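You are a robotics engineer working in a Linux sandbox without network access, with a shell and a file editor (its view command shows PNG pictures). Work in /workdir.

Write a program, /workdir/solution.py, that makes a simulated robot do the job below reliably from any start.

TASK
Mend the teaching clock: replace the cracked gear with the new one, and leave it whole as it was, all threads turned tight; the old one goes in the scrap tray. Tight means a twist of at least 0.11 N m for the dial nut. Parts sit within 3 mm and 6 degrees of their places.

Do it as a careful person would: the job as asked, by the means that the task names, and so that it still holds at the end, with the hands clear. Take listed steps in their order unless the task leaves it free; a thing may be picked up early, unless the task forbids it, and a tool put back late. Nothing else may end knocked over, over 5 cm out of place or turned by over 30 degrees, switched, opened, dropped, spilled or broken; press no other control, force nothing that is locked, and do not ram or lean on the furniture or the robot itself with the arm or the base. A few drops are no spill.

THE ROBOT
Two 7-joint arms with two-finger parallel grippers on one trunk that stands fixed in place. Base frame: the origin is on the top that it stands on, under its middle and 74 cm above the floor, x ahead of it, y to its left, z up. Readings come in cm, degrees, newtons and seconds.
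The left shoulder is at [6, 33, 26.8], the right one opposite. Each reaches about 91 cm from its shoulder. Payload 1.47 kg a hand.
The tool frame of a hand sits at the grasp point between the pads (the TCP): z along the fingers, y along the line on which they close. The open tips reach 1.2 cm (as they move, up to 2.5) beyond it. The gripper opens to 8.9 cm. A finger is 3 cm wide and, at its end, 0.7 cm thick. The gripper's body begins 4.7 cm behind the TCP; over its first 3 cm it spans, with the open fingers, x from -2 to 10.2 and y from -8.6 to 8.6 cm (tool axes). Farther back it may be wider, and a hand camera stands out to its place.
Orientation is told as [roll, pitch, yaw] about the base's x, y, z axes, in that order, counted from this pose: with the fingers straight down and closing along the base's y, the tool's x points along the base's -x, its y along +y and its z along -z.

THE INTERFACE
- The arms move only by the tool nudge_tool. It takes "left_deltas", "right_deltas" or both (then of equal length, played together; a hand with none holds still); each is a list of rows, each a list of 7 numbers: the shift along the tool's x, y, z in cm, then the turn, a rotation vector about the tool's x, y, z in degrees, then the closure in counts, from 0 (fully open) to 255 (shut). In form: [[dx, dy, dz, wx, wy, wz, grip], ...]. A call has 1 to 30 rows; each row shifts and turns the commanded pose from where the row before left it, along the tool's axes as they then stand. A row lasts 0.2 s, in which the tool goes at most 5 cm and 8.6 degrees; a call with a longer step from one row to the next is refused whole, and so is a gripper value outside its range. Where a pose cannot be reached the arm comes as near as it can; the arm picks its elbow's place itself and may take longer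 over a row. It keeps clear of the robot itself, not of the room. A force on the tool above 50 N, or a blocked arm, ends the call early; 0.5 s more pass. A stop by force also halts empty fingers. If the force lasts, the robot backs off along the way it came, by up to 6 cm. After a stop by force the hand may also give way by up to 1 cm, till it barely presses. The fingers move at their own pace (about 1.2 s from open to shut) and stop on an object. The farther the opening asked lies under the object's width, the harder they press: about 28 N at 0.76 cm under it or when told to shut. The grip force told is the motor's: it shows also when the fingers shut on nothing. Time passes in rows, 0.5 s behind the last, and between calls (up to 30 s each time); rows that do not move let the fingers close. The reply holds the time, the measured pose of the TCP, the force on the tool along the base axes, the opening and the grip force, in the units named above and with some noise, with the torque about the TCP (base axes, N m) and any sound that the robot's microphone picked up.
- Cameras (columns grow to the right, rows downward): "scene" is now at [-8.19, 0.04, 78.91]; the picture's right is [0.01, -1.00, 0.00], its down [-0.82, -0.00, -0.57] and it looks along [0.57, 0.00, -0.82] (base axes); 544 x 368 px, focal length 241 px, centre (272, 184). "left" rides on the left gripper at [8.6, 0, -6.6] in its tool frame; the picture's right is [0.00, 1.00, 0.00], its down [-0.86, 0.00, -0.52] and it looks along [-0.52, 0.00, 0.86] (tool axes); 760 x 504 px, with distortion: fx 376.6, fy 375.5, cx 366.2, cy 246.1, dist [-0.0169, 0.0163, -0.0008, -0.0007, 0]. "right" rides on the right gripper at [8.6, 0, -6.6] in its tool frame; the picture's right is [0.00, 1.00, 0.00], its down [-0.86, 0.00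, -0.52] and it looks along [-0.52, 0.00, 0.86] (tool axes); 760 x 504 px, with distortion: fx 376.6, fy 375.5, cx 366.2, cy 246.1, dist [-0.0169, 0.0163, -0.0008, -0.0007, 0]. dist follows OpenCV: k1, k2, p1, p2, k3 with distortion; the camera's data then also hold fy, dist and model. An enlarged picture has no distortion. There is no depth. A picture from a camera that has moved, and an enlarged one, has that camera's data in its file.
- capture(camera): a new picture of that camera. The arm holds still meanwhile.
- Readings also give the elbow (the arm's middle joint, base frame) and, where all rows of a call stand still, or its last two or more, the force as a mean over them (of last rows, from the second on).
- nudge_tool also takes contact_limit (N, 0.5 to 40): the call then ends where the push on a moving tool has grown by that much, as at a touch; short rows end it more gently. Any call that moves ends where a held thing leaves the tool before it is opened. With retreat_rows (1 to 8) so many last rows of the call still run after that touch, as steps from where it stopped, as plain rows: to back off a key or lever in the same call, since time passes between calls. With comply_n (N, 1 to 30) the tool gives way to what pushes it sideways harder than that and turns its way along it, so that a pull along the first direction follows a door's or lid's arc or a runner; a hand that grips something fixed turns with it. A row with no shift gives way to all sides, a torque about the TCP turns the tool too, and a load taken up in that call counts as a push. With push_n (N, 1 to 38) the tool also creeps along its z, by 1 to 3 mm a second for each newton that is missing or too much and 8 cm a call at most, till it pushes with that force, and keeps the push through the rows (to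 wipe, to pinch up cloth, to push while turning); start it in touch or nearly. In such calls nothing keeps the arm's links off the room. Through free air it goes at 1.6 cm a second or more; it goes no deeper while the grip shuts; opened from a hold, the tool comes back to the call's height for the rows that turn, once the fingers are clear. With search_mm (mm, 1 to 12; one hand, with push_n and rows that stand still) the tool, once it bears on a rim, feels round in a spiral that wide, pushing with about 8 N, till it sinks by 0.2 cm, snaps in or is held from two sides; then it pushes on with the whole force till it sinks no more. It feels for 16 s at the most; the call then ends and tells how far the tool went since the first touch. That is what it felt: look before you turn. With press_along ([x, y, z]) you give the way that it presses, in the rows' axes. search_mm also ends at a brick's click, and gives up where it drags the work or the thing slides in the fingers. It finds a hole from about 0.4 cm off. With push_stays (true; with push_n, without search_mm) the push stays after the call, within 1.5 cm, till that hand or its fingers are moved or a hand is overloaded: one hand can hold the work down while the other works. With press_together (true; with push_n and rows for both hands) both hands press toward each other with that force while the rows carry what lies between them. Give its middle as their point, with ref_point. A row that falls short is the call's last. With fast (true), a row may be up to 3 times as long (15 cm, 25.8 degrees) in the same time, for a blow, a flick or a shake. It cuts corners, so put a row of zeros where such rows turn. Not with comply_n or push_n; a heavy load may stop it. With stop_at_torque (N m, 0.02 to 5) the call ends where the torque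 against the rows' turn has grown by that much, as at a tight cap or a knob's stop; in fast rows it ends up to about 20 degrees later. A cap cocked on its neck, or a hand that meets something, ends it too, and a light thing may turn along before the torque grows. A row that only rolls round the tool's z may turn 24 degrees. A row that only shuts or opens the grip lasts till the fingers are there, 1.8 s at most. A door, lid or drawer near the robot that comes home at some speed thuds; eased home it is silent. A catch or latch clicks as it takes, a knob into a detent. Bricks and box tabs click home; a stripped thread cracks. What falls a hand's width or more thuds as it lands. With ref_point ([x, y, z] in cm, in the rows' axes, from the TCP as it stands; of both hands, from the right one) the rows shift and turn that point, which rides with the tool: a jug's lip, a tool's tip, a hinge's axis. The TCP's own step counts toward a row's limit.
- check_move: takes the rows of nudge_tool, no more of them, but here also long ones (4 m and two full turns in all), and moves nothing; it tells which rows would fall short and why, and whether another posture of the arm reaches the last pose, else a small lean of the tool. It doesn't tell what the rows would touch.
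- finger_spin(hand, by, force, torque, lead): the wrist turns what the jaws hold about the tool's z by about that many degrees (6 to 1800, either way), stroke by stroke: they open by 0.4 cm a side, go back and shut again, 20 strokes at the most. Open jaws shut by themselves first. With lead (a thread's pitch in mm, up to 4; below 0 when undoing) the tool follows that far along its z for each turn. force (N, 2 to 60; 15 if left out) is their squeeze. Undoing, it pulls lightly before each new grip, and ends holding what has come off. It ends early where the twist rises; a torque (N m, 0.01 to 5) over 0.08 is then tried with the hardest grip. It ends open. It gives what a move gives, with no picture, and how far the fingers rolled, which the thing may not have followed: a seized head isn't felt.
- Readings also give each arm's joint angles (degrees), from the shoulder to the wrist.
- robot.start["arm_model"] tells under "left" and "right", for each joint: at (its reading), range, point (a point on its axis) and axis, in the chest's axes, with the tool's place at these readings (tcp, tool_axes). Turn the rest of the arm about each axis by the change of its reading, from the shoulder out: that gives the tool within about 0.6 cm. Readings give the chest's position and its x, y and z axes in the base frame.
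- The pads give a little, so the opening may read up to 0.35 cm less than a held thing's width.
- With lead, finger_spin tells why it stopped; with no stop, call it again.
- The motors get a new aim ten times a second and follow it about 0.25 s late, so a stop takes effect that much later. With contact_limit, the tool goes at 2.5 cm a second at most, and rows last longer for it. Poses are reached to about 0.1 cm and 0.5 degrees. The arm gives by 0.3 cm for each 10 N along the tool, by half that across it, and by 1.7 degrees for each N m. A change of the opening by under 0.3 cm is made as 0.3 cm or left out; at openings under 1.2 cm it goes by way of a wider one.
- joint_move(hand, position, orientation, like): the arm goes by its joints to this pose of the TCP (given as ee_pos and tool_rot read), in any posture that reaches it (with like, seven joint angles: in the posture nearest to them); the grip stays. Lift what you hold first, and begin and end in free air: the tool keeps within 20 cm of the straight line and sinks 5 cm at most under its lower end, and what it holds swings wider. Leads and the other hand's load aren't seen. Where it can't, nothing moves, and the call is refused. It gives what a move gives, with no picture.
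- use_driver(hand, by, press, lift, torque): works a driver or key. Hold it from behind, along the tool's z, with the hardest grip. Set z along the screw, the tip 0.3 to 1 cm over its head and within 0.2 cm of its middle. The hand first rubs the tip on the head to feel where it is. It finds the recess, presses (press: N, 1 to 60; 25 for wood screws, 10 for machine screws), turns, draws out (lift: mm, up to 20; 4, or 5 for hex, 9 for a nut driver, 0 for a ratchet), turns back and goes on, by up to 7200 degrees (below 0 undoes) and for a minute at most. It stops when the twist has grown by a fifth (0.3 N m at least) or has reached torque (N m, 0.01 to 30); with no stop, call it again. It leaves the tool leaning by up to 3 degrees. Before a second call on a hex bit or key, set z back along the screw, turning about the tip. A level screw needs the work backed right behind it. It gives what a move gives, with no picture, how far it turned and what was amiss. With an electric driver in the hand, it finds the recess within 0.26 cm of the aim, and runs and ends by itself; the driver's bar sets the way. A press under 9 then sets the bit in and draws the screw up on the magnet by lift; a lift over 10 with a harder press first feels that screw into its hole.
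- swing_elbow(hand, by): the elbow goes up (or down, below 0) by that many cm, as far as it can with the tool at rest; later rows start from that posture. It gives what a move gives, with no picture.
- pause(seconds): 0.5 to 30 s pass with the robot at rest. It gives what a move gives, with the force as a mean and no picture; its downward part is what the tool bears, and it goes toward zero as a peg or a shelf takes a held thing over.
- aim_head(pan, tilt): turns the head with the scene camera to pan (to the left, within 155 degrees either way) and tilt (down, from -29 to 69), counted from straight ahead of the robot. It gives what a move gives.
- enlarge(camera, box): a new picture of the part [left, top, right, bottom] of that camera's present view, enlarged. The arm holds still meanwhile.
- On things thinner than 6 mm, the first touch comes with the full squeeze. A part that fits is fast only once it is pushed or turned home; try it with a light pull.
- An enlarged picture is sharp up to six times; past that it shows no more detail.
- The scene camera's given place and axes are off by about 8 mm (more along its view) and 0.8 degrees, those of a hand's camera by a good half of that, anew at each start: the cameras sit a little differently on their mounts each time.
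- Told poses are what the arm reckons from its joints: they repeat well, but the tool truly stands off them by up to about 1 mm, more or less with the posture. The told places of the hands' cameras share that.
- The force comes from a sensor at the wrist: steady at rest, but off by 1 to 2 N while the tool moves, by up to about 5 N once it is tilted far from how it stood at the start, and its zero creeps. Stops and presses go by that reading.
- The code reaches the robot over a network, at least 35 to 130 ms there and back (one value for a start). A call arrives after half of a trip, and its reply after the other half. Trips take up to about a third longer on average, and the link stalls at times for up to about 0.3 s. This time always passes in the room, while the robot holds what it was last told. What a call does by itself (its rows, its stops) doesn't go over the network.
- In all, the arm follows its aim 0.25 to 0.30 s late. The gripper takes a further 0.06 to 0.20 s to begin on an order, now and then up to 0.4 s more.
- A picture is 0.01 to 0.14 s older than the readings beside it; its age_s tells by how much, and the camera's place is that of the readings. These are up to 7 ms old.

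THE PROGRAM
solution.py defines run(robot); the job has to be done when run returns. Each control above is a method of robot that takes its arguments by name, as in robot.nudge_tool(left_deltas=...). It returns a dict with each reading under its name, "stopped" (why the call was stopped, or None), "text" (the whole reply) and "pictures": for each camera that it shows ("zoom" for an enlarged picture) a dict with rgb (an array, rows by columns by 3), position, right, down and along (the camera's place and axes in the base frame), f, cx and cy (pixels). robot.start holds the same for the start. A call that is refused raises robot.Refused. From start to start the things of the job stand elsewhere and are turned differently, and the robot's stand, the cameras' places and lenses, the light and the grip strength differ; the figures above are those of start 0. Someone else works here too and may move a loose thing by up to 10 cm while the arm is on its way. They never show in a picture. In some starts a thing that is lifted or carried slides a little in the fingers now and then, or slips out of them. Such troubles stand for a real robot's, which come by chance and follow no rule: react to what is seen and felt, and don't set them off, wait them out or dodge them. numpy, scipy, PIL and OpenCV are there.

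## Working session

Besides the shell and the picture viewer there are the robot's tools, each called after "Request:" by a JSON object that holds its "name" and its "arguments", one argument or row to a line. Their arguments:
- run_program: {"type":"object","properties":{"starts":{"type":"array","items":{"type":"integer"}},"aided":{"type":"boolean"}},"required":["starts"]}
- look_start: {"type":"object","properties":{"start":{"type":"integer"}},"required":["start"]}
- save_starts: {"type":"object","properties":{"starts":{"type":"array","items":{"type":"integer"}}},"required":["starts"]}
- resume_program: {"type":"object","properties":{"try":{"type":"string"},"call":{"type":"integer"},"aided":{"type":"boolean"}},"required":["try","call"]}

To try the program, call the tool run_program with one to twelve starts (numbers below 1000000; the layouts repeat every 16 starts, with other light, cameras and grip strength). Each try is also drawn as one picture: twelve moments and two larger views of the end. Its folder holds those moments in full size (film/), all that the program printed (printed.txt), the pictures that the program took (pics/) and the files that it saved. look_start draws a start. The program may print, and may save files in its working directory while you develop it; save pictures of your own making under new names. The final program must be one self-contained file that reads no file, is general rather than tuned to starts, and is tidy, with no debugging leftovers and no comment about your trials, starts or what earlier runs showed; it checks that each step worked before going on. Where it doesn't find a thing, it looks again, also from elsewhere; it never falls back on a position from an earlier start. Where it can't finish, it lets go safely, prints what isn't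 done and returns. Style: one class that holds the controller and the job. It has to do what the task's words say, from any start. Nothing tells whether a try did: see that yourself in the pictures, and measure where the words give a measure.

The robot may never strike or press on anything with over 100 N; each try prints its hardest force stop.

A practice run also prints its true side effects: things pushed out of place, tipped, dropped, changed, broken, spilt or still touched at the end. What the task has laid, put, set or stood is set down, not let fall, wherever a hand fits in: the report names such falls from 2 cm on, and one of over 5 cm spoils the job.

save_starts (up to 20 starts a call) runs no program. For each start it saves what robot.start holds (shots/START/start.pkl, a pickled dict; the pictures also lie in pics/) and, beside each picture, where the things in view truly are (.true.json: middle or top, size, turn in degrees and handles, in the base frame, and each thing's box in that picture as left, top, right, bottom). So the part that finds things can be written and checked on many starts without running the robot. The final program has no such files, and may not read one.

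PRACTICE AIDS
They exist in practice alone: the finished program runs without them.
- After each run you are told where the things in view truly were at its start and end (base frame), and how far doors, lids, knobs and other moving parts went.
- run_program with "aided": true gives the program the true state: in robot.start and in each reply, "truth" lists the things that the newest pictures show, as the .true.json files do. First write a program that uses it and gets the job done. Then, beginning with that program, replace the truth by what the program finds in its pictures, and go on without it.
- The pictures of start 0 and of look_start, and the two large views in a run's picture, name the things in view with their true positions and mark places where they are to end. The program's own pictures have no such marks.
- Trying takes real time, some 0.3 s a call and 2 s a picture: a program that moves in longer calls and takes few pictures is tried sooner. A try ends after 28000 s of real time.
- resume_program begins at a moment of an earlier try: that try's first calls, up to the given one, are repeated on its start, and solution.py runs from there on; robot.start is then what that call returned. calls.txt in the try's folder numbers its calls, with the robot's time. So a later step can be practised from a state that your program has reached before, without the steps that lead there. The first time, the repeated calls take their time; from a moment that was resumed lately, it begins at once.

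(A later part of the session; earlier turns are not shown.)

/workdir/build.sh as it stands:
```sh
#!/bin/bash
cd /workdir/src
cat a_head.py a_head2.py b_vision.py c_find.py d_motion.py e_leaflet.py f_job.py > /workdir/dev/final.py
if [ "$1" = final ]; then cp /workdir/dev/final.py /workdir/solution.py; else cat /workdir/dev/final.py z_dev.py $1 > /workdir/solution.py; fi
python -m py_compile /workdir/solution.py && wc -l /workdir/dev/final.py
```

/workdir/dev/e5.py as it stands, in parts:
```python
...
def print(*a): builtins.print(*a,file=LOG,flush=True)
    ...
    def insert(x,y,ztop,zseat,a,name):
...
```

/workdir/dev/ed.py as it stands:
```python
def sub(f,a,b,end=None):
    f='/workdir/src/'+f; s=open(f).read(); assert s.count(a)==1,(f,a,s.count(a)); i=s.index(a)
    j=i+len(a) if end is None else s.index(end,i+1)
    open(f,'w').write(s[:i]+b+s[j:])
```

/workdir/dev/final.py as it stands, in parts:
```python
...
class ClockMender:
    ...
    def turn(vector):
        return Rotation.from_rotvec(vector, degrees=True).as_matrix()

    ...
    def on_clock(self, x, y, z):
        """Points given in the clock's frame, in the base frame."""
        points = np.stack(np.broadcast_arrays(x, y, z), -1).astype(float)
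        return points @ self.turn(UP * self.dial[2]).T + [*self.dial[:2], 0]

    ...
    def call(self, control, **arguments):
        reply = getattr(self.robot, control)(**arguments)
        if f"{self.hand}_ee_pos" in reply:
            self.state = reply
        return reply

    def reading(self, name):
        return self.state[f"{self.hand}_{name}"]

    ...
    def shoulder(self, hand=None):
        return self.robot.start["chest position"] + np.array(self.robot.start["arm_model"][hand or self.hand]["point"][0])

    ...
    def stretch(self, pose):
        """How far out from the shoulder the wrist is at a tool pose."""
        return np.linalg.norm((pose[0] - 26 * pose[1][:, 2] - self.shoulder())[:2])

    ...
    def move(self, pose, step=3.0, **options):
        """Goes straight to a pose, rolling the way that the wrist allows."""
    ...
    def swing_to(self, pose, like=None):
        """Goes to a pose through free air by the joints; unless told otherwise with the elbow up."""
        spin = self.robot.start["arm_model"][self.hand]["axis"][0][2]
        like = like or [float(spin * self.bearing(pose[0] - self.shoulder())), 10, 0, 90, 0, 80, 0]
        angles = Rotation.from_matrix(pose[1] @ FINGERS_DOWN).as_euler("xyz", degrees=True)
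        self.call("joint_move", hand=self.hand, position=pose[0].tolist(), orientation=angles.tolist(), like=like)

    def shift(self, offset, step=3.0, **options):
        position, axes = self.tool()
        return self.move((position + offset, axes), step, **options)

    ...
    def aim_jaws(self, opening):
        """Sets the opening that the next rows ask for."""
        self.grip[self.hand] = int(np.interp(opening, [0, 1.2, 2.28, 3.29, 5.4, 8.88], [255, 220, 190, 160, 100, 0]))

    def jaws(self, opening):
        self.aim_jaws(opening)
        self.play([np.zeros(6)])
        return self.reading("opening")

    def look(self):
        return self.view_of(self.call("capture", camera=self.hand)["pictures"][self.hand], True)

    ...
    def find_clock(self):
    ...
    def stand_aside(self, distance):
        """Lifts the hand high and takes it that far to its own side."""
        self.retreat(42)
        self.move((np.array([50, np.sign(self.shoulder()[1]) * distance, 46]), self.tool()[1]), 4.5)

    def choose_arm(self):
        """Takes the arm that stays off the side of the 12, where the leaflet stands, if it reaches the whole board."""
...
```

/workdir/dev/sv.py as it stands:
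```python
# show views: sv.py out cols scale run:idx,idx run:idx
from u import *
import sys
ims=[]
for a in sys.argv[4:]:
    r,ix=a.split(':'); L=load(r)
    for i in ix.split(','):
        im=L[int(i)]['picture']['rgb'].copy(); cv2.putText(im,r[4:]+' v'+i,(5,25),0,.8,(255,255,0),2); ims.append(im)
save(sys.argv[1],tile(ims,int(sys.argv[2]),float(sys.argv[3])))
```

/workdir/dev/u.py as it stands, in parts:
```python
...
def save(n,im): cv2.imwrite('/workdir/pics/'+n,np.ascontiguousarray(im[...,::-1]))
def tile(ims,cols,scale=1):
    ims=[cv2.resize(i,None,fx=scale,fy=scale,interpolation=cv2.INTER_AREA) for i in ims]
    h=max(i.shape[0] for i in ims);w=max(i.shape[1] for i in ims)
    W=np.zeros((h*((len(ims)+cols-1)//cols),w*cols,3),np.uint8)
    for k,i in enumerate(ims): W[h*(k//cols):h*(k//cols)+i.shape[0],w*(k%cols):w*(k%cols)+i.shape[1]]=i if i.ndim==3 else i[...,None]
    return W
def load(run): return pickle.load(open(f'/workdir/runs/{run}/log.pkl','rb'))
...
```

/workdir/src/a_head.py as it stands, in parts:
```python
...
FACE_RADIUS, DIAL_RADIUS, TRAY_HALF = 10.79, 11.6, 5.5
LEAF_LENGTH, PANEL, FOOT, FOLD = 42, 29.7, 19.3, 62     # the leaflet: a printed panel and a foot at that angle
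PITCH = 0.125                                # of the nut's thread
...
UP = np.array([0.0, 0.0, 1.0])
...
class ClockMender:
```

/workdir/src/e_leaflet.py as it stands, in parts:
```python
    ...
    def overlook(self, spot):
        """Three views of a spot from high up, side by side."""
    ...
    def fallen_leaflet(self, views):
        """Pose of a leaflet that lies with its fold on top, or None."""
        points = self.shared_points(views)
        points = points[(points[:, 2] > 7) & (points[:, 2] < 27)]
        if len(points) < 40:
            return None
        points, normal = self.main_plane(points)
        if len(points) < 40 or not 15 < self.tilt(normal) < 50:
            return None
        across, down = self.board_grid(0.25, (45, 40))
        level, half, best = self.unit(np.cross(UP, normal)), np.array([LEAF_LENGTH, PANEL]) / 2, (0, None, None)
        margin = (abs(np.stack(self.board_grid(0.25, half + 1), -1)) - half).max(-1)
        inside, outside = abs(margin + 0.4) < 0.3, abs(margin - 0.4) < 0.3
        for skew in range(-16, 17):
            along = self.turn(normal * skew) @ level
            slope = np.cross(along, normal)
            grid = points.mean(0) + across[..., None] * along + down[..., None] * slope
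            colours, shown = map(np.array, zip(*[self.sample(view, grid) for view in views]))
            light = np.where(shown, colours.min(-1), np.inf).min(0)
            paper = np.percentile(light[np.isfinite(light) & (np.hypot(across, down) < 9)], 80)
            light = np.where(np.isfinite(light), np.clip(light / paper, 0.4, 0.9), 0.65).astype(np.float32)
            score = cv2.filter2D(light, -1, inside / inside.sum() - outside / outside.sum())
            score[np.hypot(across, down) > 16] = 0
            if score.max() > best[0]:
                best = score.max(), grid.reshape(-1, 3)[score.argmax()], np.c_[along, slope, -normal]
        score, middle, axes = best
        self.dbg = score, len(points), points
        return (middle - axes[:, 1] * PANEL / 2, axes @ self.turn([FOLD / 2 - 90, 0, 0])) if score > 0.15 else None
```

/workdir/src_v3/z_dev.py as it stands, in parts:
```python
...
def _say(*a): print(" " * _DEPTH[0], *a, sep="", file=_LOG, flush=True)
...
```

Request:
{"name": "run_program", "arguments": {
  "starts": [9,11],
  "aided": true
}}

```text
start 9: the program ran to its end; ended at 28 s after 21 calls; force stops 0; side effects: clock leaflet is still touched; picture: runs/027_start9/film.png
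truly, at the start (base frame, cm): teaching clock dial middle [54.3, 2.6, 4.5], turned 46.0 degrees; hour hand middle [55.8, 2.5, 4.9], turned -6.0 degrees; minute hand middle [57.5, 5.1, 6.3], turned 38.0 degrees; dial nut middle [54.3, 2.6, 7.8], turned 46.0 degrees; cracked gear middle [57.3, -0.3, 3.9], turned 46.0 degrees; scrap tray top [31.8, -9.0, 1.2], turned 46.0 degrees; scrap tray middle [31.8, -9.0, 1.9], turned 46.0 degrees; clock lesson board middle [54.3, 2.6, 0.9], turned 46.0 degrees
truly, at the end (base frame, cm): teaching clock dial middle [54.3, 2.6, 4.5], turned 46.0 degrees; hour hand middle [55.8, 2.5, 4.9], turned -6.0 degrees; minute hand middle [57.5, 5.1, 6.3], turned 38.0 degrees; dial nut middle [54.3, 2.6, 7.8], turned 46.0 degrees; cracked gear middle [57.3, -0.3, 3.9], turned 46.0 degrees; scrap tray top [31.8, -9.0, 1.2], turned 46.0 degrees; leaflet middle [76.7, 13.3, 9.7], turned -173.0 degrees; clock lesson board middle [54.3, 2.6, 0.9], turned 46.0 degrees
p, **options)
           ~~~~~~~~~^^^^^^^^^^^^^^^^^^^^^^^^^^^^^^^^^^^^^^^^^^^^
  File "solution.py", line 657, in move
    return self.play([[*(shift / count) @ a, *Rotation.from_matrix(a.T @ b).as_rotvec(degrees=True)]
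           ~~~~~~~~~^^^^^^^^^^^^^^^^^^^^^^^^^^^^^^^^^^^^^^^^^^^^^^^^^^^^^^^^^^^^^^^^^^^^^^^^^^^^^^^^
                      for a, b in zip(way, way[1:])], **options)
                      ^^^^^^^^^^^^^^^^^^^^^^^^^^^^^^^^^^^^^^^^^^
  File "solution.py", line 640, in play
    raise Slipped("a part slipped out of the fingers")
<run_path>.Slipped: a part slipped out of the fingers

start 11: the program ran to its end; ended at 29 s after 20 calls; force stops 0; side effects: clock leaflet is still touched; picture: runs/027_start11/film.png
truly, at the start (base frame, cm): teaching clock dial middle [46.0, -5.5, 4.5], turned 40.0 degrees; new gear middle [64.6, 1.1, 1.9], turned 40.0 degrees; scrap tray top [22.4, -14.8, 1.2], turned 40.0 degrees; leaflet middle [43.8, -10.8, 10.0], turned 45.0 degrees; clock lesson board middle [45.9, -5.5, 0.9], turned 40.0 degrees; scrap tray middle [22.4, -14.8, 1.9], turned 40.0 degrees
truly, at the end (base frame, cm): teaching clock dial middle [46.0, -5.5, 4.5], turned 40.0 degrees; new gear middle [64.6, 1.1, 1.9], turned 40.0 degrees; cracked gear middle [48.7, -8.8, 3.9], turned 40.0 degrees; scrap tray top [22.4, -14.8, 1.2], turned 40.0 degrees; leaflet middle [42.5, -10.1, 9.6], turned 47.0 degrees; clock lesson board middle [45.9, -5.5, 0.9], turned 40.0 degrees; scrap tray middle [22.4, -14.8, 1.9], turned 40.0 degrees
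p, **options)
           ~~~~~~~~~^^^^^^^^^^^^^^^^^^^^^^^^^^^^^^^^^^^^^^^^^^^^
  File "solution.py", line 657, in move
    return self.play([[*(shift / count) @ a, *Rotation.from_matrix(a.T @ b).as_rotvec(degrees=True)]
           ~~~~~~~~~^^^^^^^^^^^^^^^^^^^^^^^^^^^^^^^^^^^^^^^^^^^^^^^^^^^^^^^^^^^^^^^^^^^^^^^^^^^^^^^^
                      for a, b in zip(way, way[1:])], **options)
                      ^^^^^^^^^^^^^^^^^^^^^^^^^^^^^^^^^^^^^^^^^^
  File "solution.py", line 640, in play
    raise Slipped("a part slipped out of the fingers")
<run_path>.Slipped: a part slipped out of the fingers
```

```bash
cd /workdir; for s in 9 11; do awk '/LEAF/,/Traceback/' runs/027_start$s/log.txt | cut -c1-200; done; cd dev; python sv.py c.png 3 0.6 027_start9:5,6,7 027_start11:3,4,5
```

```text
LEAF (array([75.10612403, 26.79359749, 19.25378603]), array([[ 0.99263578,  0.12059312,  0.01146795],
       [ 0.11217835, -0.87936635, -0.46274274],
       [-0.04571907,  0.46062146, -0.88641843]]))
stretch 68.99275304328472
. #12 t=16.0 n13  <24.26 8.15 31.02|152.5 2.6 -39.3> roll 14 F[-0.6, 0.0, 0.3] Mz 0.04 op 8.87 ql-1,23,-4,76,30,83,-2  
. #13 t=17.6 n5  <32.16 1.92 21.47|152.6 2.6 -39.3> roll 12 F[-0.2, 0.4, 0.8] Mz 0.01 op 8.87 ql-4,53,-2,43,30,86,-1  
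. #15 t=20.9 n13 cont=5 <30.43 0.31 16.79|152.6 2.7 -39.3> roll 14 F[-0.4, 0.1, 0.3] Mz 0.02 op 8.87 ql-2,52,-2,53,30,78,-3  
. #16 t=22.4 n0 seco=1 <30.46 0.33 16.81|152.6 2.7 -39.3> roll 14 F[-0.3, 0.2, 0.3] Mz 0.01 op 8.87 ql-2,52,-2,53,30,78,-3  
. #18 t=24.4 n1  <30.55 0.27 17.23|152.6 2.6 -39.4> roll 14 F[-2.7, 0.2, 5.4] Mz 0.04 op 6.32 ql-2,52,-2,52,30,78,-3  
. #19 t=25.9 n0 seco=1 <30.55 0.27 17.23|152.6 2.6 -39.4> roll 14 F[-2.6, 0.0, 5.7] Mz 0.06 op 6.32 ql-2,52,-2,52,30,78,-3  
. #21 t=27.9 n5  <30.52 0.29 19.63|152.3 2.8 -39.1> roll 14 F[-0.9, -0.3, 4.1] Mz 0.23 op 3.56 ql-2,52,-2,49,30,82,-1 STOP the held thing left the tool; the comm 
Traceback (most recent call last):
LEAF (array([ 52.56892423, -19.4384548 ,  20.67325153]), array([[-0.69915053, -0.64965261, -0.29856326],
       [-0.71349487,  0.60710828,  0.34977794],
       [-0.04597393,  0.45757079, -0.88798388]]))
stretch 53.8444295797374
. #11 t=16.1 n6  [ 42.32 -21.59  32.34] roll 30 F[0.2, -0.3, -0.5] Mz 0.01 op 8.87 qr66,-14,-56,111,12,91,-35  
. #12 t=17.9 n5  [ 53.27 -20.15  22.88] roll 32 F[-0.1, -0.2, -0.2] Mz 0.00 op 8.87 qr52,27,-59,96,40,94,-60  
. #14 t=21.2 n13 cont=5 [ 51.75 -18.65  18.32] roll 29 F[-0.1, -0.3, -0.1] Mz -0.01 op 8.87 qr56,26,-58,104,41,86,-61  
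. #15 t=22.9 n0 seco=1 [ 51.76 -18.64  18.34] roll 29 F[-0.1, -0.2, -0.2] Mz 0.00 op 8.87 qr56,26,-58,104,41,86,-61  
. #17 t=25.1 n1  [ 51.83 -18.62  18.53] roll 30 F[-0.8, -1.0, 3.4] Mz 0.01 op 4.93 qr56,26,-58,104,41,86,-61  
. #18 t=26.7 n0 seco=1 [ 51.83 -18.6   18.53] roll 30 F[-0.8, -0.9, 3.6] Mz -0.02 op 4.90 qr56,26,-58,104,41,86,-61  
. #20 t=28.6 n5  [ 51.86 -18.56  20.39] roll 30 F[0.8, 0.7, 3.6] Mz -0.01 op 2.79 qr56,24,-58,102,40,88,-59 STOP the held thing left the tool; the comm 
Traceback (most recent call last):
```

View /workdir/pics/c.png

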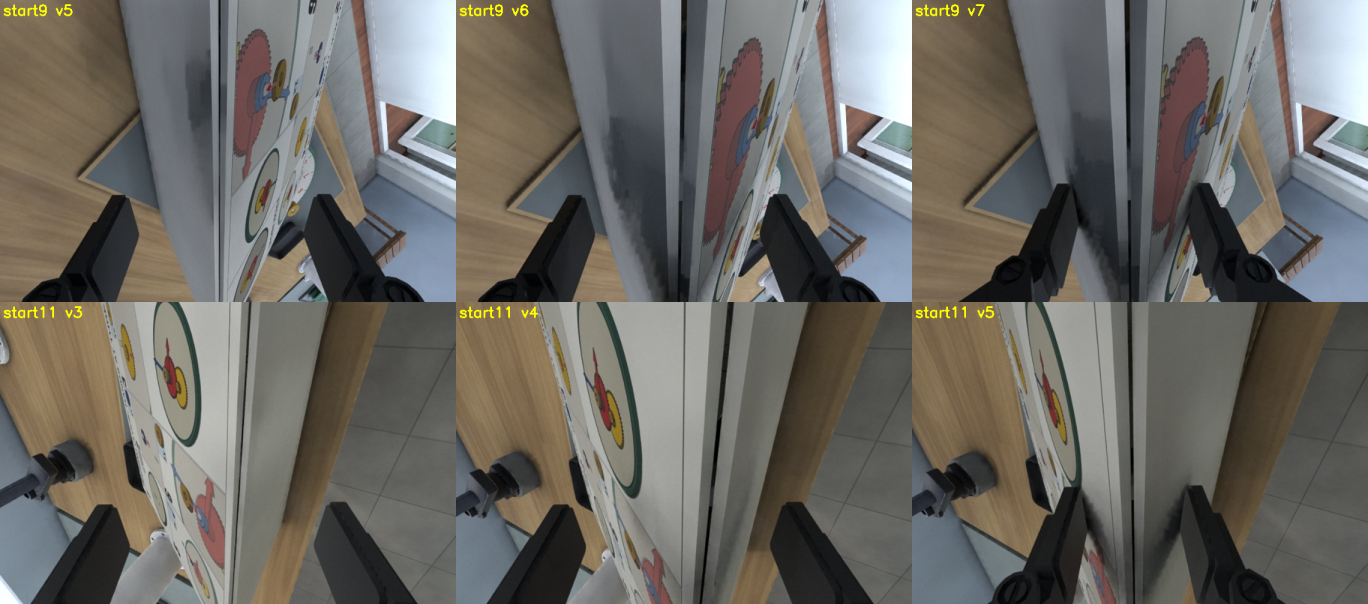

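```bash
cd /workdir; python - <<'EOF'
import sys; sys.path.insert(0,'dev')
from ed import sub
sub('a_head.py','42, 29.7, 19.3, 62','42, 29.7, 19.3, 60')
sub('e_leaflet.py','''        self.dbg = score, len(points), points
        return (middle - axes[:, 1] * PANEL / 2, axes @ self.turn([FOLD / 2 - 90, 0, 0])) if score > 0.15 else None''','''        return (middle, axes) if score > 0.1 else None''')
EOF
cat > dev/xleaf.py <<'EOF'
def dev_main(robot):
    m = ClockMender(robot)
    nine = any(t["name"].startswith("clock lesson") and t["centre"][0] > 50 for t in robot.start["truth"])
    if nine:
        m.find_clock(); m.choose_arm(); spot = m.on_clock(0, 0, 0)
    else:
        m.hand = "left"; m.stand_aside(33); m.hand = "right"; spot = np.array([48., 0, 0])
    mid, A = m.fallen_leaflet(m.overlook(spot)); _say("LEAF ", mid, A)
    inward = A[:, 0] * np.sign(A[:, 0] @ (mid - m.shoulder())); slope = A[:, 1]
    ang = np.radians(15 if nine else 40)
    z = inward * np.cos(ang) + slope * np.sin(ang); x = inward * np.sin(ang) - slope * np.cos(ang)
    if not nine: x = -x
    a = np.c_[x, np.cross(z, x), z]
    p = mid - inward * (21 - (3.0 if nine else 1.5)) - slope * 4 + A[:, 2] * 0.25
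    _say("stretch ", m.stretch((p, a)), p, a)
    m.aim_jaws(4); m.jaws(4)
    m.swing_to((p - z * 7 + UP * 16, a)); m.move((p - z * 7, a)); m.look(); m.call("capture", camera="scene")
    m.move((p, a), 0.4, contact_limit=5); m.call("pause", seconds=1); _say("M ", m.reading("moment")); m.look()
    m.jaws(0); m.call("pause", seconds=1); _say("M ", m.reading("moment"))
    for i in range(5):
        m.shift(UP * 1.5, 0.5); m.call("pause", seconds=1); _say("M ", m.reading("moment"), m.reading("grip_force"), [(t["centre"], t["yaw"], t["tilt"], t["foot_top_z"]) for t in m.state["truth"] if t["name"] == "leaflet"])
    m.look(); m.call("capture", camera="scene")
    m.call("pause", seconds=10); m.look(); m.call("capture", camera="scene"); _say("M ", m.reading("moment"), [(t["centre"], t["yaw"], t["tilt"], t["foot_top_z"]) for t in m.state["truth"] if t["name"] == "leaflet"])
    m.move((p + UP * 2, a), 0.5); m.move((p, a), 0.2, contact_limit=3); m.jaws(4); m.shift(-z * 7); m.shift(UP * 16)
EOF
./build.sh /workdir/dev/xleaf.py
```

```text
1568 /workdir/dev/final.py
```

Request:
{"name": "run_program", "arguments": {
  "starts": [9,11],
  "aided": true
}}

```text
start 9: the program ran to its end; ended at 15 s after 13 calls; force stops 0; side effects: none; picture: runs/028_start9/film.png
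truly, at the start (base frame, cm): teaching clock dial middle [54.3, 2.6, 4.5], turned 46.0 degrees; hour hand middle [55.8, 2.5, 4.9], turned -6.0 degrees; minute hand middle [57.5, 5.1, 6.3], turned 38.0 degrees; dial nut middle [54.3, 2.6, 7.8], turned 46.0 degrees; cracked gear middle [57.3, -0.3, 3.9], turned 46.0 degrees; scrap tray top [31.8, -9.0, 1.2], turned 46.0 degrees; scrap tray middle [31.8, -9.0, 1.9], turned 46.0 degrees; clock lesson board middle [54.3, 2.6, 0.9], turned 46.0 degrees
truly, at the end (base frame, cm): teaching clock dial middle [54.3, 2.6, 4.5], turned 46.0 degrees; hour hand middle [55.8, 2.5, 4.9], turned -6.0 degrees; minute hand middle [57.5, 5.1, 6.3], turned 38.0 degrees; dial nut middle [54.3, 2.6, 7.8], turned 46.0 degrees; cracked gear middle [57.3, -0.3, 3.9], turned 46.0 degrees; scrap tray top [31.8, -9.0, 1.2], turned 46.0 degrees; scrap tray middle [31.8, -9.0, 1.9], turned 46.0 degrees; clock lesson board middle [54.3, 2.6, 0.9], turned 46.0 degrees
ition=pose[0].tolist(), orientation=angles.tolist(), like=like)
    ~~~~~~~~~^^^^^^^^^^^^^^^^^^^^^^^^^^^^^^^^^^^^^^^^^^^^^^^^^^^^^^^^^^^^^^^^^^^^^^^^^^^^^^^^^^^^^^^^^^^^^^^^^
  File "solution.py", line 1613, in _traced_call
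    r = _call(m, control, **k); h = m.hand
  File "solution.py", line 588, in call
    reply = getattr(self.robot, control)(**arguments)
           ~~~~~~~~~~~~^^
Refused: it found no way there; nothing moved

start 11: the program ran to its end; ended at 68 s after 40 calls; force stops 0; side effects: none; picture: runs/028_start11/film.png
truly, at the start (base frame, cm): teaching clock dial middle [46.0, -5.5, 4.5], turned 40.0 degrees; new gear middle [64.6, 1.1, 1.9], turned 40.0 degrees; scrap tray top [22.4, -14.8, 1.2], turned 40.0 degrees; leaflet middle [43.8, -10.8, 10.0], turned 45.0 degrees; clock lesson board middle [45.9, -5.5, 0.9], turned 40.0 degrees; scrap tray middle [22.4, -14.8, 1.9], turned 40.0 degrees
truly, at the end (base frame, cm): teaching clock dial middle [46.0, -5.5, 4.5], turned 40.0 degrees; new gear middle [64.6, 1.1, 1.9], turned 40.0 degrees; scrap tray top [22.4, -14.8, 1.2], turned 40.0 degrees; leaflet middle [43.2, -10.5, 9.8], turned 46.0 degrees; scrap tray middle [22.4, -14.8, 1.9], turned 40.0 degrees; clock lesson board middle [45.9, -5.5, 0.9], turned 40.0 degrees
```

```bash
cd /workdir; for s in 9 11; do awk '/LEAF/,/Traceback/' runs/028_start$s/log.txt | cut -c1-200; done; cd dev; python sv.py c.png 3 0.7 028_start11:3,4,5,6; python - <<'EOF'
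import cv2,glob
from u import *
fs=sorted(glob.glob('/workdir/runs/028_start11/pics/*.png'))[3:]; print(fs)
save('c.png',tile([cv2.resize(cv2.imread(f)[...,::-1],(570,378)) for f in fs[3:]],3))
EOF
```

```text
LEAF [76.11936418 14.1249819  11.43923608][[ 0.992123    0.0826575  -0.09412589]
 [ 0.11974502 -0.84643445  0.51885436]
 [-0.03678419 -0.52603846 -0.84966491]]
stretch 30.308486048579475[57.90698867 15.48502291 13.99308913][[ 0.17693931  0.09412589  0.97971057]
 [ 0.84858519 -0.51885436 -0.10340855]
 [ 0.49859368  0.84966491 -0.17167957]]
. #12 t=14.5 n1  <-11.39 9.83 42.04|-179.9 -33.4 -77.4> roll 11 F[-0.5, -0.2, 0.2] Mz 0.03 op 4.03 ql19,-31,20,125,7,51,6  
Traceback (most recent call last):
LEAF [ 43.87076388 -10.36681247  12.92604898][[-0.70078027 -0.58895685  0.402538  ]
 [-0.71189252  0.6137387  -0.34137055]
 [-0.04600062 -0.52578953 -0.84936995]]
stretch 29.007534188666728[ 32.66201054 -26.78901396  13.91985246][[-0.90162    -0.40253799  0.15825466]
 [ 0.01255543  0.34137055  0.93984494]
 [-0.43234678  0.84936995 -0.30273247]]
. #11 t=16.4 n1  [ 45.53 -13.4   42.06] roll 12 F[0.0, 0.1, -0.2] Mz 0.00 op 4.05 qr53,-32,-22,124,-9,56,-4  
. #12 t=19.4 n0  [ 31.53 -33.33  32.04] roll -129 F[-0.2, -0.3, -0.7] Mz -0.02 op 4.05 qr-42,-23,-9,144,49,110,109  
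. #13 t=21.2 n6  [ 31.6  -33.45  16.05] roll -130 F[-0.2, -0.2, -0.5] Mz -0.04 op 4.05 qr-39,-1,-8,151,48,91,86  
. #16 t=25.7 n18 cont=5 [ 32.67 -26.88  13.9 ] roll -144 F[-0.1, -0.3, -0.3] Mz -0.02 op 4.05 qr-33,-3,-2,159,60,84,85  
. #17 t=27.3 n0 seco=1 [ 32.68 -26.91  13.9 ] roll -144 F[-0.1, -0.3, -0.3] Mz -0.01 op 4.05 qr-33,-3,-2,159,60,84,85  
M [0.09, -0.03, -0.01]
. #19 t=29.1 n1  [ 32.66 -26.9   13.88] roll -144 F[-0.8, -0.2, -0.4] Mz -0.01 op 0.31 qr-33,-3,-2,159,60,83,85  
. #20 t=30.7 n0 seco=1 [ 32.72 -26.87  13.85] roll -144 F[-0.3, 0.1, -0.3] Mz 0.00 op 0.31 qr-33,-2,-2,158,60,84,85  
M [-0.09, 0.22, 0.0]
. #21 t=32.0 n3  [ 32.69 -26.86  15.42] roll -144 F[-0.2, -0.5, -3.2] Mz -0.02 op 0.31 qr-33,-6,-3,159,59,85,88  
. #22 t=33.6 n0 seco=1 [ 32.67 -26.82  15.41] roll -143 F[-0.1, -0.1, -3.1] Mz 0.00 op 0.31 qr-33,-6,-3,159,59,85,87  
M [-0.24, 0.38, 0.0]25.8[([43.6, -10.6, 11.6], 46.0, 92, [1.0, 22.2])]
. #23 t=34.8 n3  [ 32.66 -26.83  16.88] roll -144 F[-0.7, -0.2, -2.8] Mz -0.04 op 0.31 qr-33,-9,-3,159,58,87,90  
. #24 t=36.4 n0 seco=1 [ 32.71 -26.86  16.85] roll -143 F[-0.3, -0.2, -3.4] Mz -0.04 op 0.31 qr-33,-9,-3,159,58,87,90  
M [-0.19, 0.36, -0.04]25.8[([43.6, -10.6, 13.0], 46.0, 92, [2.4, 23.6])]
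. #25 t=37.7 n3  [ 32.68 -26.85  18.33] roll -143 F[-0.1, -0.3, -3.4] Mz 0.00 op 0.31 qr-33,-12,-3,159,58,88,92  
. #26 t=39.3 n0 seco=1 [ 32.7  -26.85  18.32] roll -143 F[-0.1, -0.4, -3.4] Mz -0.01 op 0.31 qr-33,-12,-3,159,58,88,92  
M [-0.2, 0.37, -0.01]25.3[([43.6, -10.6, 14.5], 46.0, 92, [3.9, 25.1])]
. #27 t=40.5 n3  [ 32.71 -26.83  19.84] roll -143 F[-0.6, -0.5, -3.0] Mz -0.06 op 0.31 qr-34,-15,-3,159,58,90,95  
. #28 t=42.1 n0 seco=1 [ 32.73 -26.84  19.86] roll -143 F[-0.3, -0.2, -3.5] Mz -0.03 op 0.31 qr-34,-15,-3,159,58,90,95  
M [-0.19, 0.35, -0.03]25.3[([43.7, -10.6, 16.0], 46.0, 92, [5.4, 26.6])]
. #29 t=43.4 n3  [ 32.73 -26.8   21.36] roll -143 F[-0.1, 0.0, -3.2] Mz -0.01 op 0.31 qr-34,-18,-4,159,57,92,98  
. #30 t=45.0 n0 seco=1 [ 32.72 -26.8   21.34] roll -143 F[-0.1, 0.0, -3.2] Mz -0.01 op 0.31 qr-34,-18,-4,159,57,92,98  
M [-0.23, 0.38, -0.01]25.1[([43.6, -10.5, 17.5], 46.0, 92, [6.9, 28.1])]
. #33 t=55.8 n0 seco=10 [ 32.72 -26.8   21.34] roll -143 F[-0.1, -0.1, -3.2] Mz -0.01 op 0.31 qr-34,-18,-4,159,57,92,98  
M [-0.22, 0.38, -0.01][([43.6, -10.5, 17.5], 46.0, 92, [6.9, 28.1])]
. #36 t=58.8 n11  [ 32.74 -26.86  15.85] roll -143 F[-0.2, -0.2, -3.1] Mz -0.02 op 0.31 qr-33,-7,-3,159,59,86,88  
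. #37 t=61.5 n10 cont=3 [ 32.62 -26.78  13.96] roll -144 F[-0.3, -0.2, -3.2] Mz -0.03 op 0.31 qr-32,-3,-3,159,60,84,85  
. #38 t=62.9 n1  [ 32.64 -26.79  13.95] roll -143 F[-0.4, -0.3, -0.6] Mz -0.04 op 4.01 qr-32,-2,-3,158,59,84,85  
. #39 t=64.9 n3  [ 31.53 -33.26  16.07] roll -129 F[-0.2, -0.1, -0.5] Mz -0.02 op 4.01 qr-38,-1,-10,151,49,92,86  
. #40 t=67.6 n6  [ 31.6  -33.33  31.99] roll -129 F[-0.1, -0.1, -0.6] Mz 0.01 op 4.01 qr-41,-23,-9,144,49,110,109  
wall 148
['/workdir/runs/028_start11/pics/007_right.png', '/workdir/runs/028_start11/pics/009_right.png', '/workdir/runs/028_start11/pics/011_right.png', '/workdir/runs/028_start11/pics/016_right.png', '/workdir/runs/028_start11/pics/017_scene.png', '/workdir/runs/028_start11/pics/021_right.png', '/workdir/runs/028_start11/pics/037_right.png', '/workdir/runs/028_start11/pics/038_scene.png', '/workdir/runs/028_start11/pics/041_right.png', '/workdir/runs/028_start11/pics/042_scene.png']
```

View /workdir/pics/c.png

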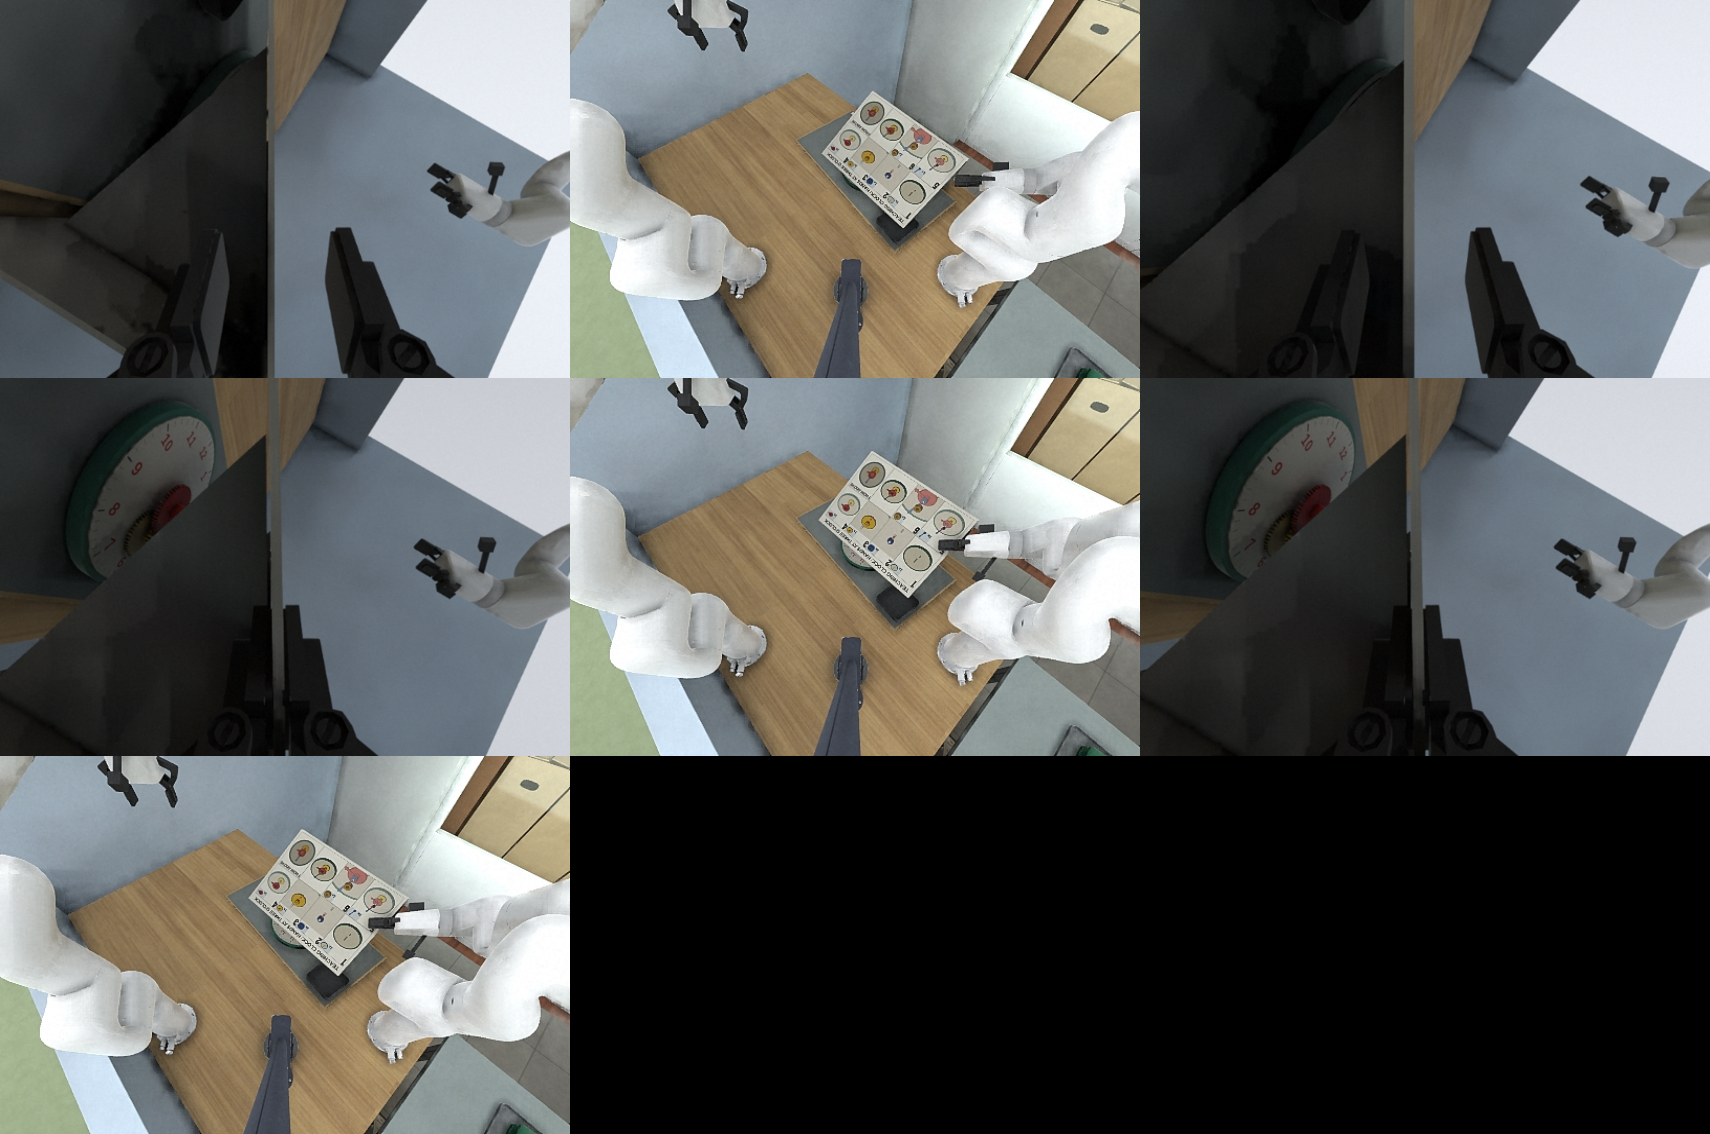

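```bash
cd /workdir/dev; cat kin.py; python - <<'EOF'
import pickle
s=pickle.load(open('/workdir/shots/9/start.pkl','rb'))
for h in ('left','right'): print(h, s['arm_model'][h]['range'], s['arm_model'][h]['point'], s['arm_model'][h]['axis'][0])
EOF
grep -h -A3 "check_move" ../runs/*/calls.txt | head -5; grep -l "check_move" ../runs/*/solution.py | head -3
```

```text
class Kin:
    def __init__(s,m,chest):
        s.at=np.array(m['at']); s.rng=np.array(m['range']); s.pt=np.array(m['point'])+chest; s.ax=np.array(m['axis']); s.ax/=np.linalg.norm(s.ax,axis=1)[:,None]
        s.tcp=np.array(m['tcp'])+chest; s.R=np.array(m['tool_axes']).T
    def fk(s,q):
        R=np.eye(3);t=np.zeros(3);P=[];A=[]
        for i in range(7):
            p=R@s.pt[i]+t;a=R@s.ax[i];P.append(p);A.append(a)
            Q=Rot.from_rotvec(a*np.radians(q[i]-s.at[i])).as_matrix()
            R=Q@R;t=Q@(t-p)+p
        return R@s.tcp+t,R@s.R,np.array(P),np.array(A)
    def ik(s,p,R):
        best=None
        for q1 in (-60,0,60):
          for q7 in (-100,0,100):
            q=np.array([q1,10,0,90,0,80,q7],float);free=[0,1,3,4,5,6]
            for it in range(60):
                x,Rx,P,A=s.fk(q)
                e=np.r_[p-x,20*Rot.from_matrix(R@Rx.T).as_rotvec()]
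                if np.linalg.norm(e)<.01:break
                J=np.vstack([np.cross(A,x-P).T,20*A.T])[:,free]
                d=np.degrees(np.linalg.solve(J.T@J+np.eye(6)*1,J.T@e))
                q[free]+=d*min(1,25/np.abs(d).max()); q=np.clip(q,s.rng[:,0]+2,s.rng[:,1]-2)
            c=np.linalg.norm(e)*100+abs(q[4])+abs(q[6])*.1
            if best is None or c<best[0]: best=(c,q.copy(),np.linalg.norm(e))
        return best[1],best[2]
left [[-175.0, 175.0], [-116.0, 118.0], [-175.0, 175.0], [-3.0, 181.0], [-175.0, 175.0], [-95.0, 178.0], [-175.0, 175.0]] [[6.0, 33.0, 0.0], [6.0, 33.0, 0.0], [-2.33, 41.09, 26.91], [1.7, 38.42, 28.96], [30.45, 18.32, 30.55], [30.45, 18.32, 30.55], [36.61, 13.88, 20.84]] [0.0, 0.0, -1.0]
right [[-175.0, 175.0], [-116.0, 118.0], [-175.0, 175.0], [-3.0, 181.0], [-175.0, 175.0], [-95.0, 178.0], [-175.0, 175.0]] [[6.0, -33.0, 0.0], [6.0, -33.0, 0.0], [-0.35, -43.61, 26.57], [3.59, -40.82, 28.62], [30.9, -18.76, 29.43], [30.9, -18.76, 29.43], [36.64, -13.78, 19.73]] [0.0, 0.0, 1.0]
3 2.1 s check_move
4 3.6 s nudge_tool
5 3.6 s capture
6 3.7 s enlarge
7 3.8 s check_move
../runs/006_start2/solution.py
../runs/011_start0/solution.py
../runs/011_start2/solution.py
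```

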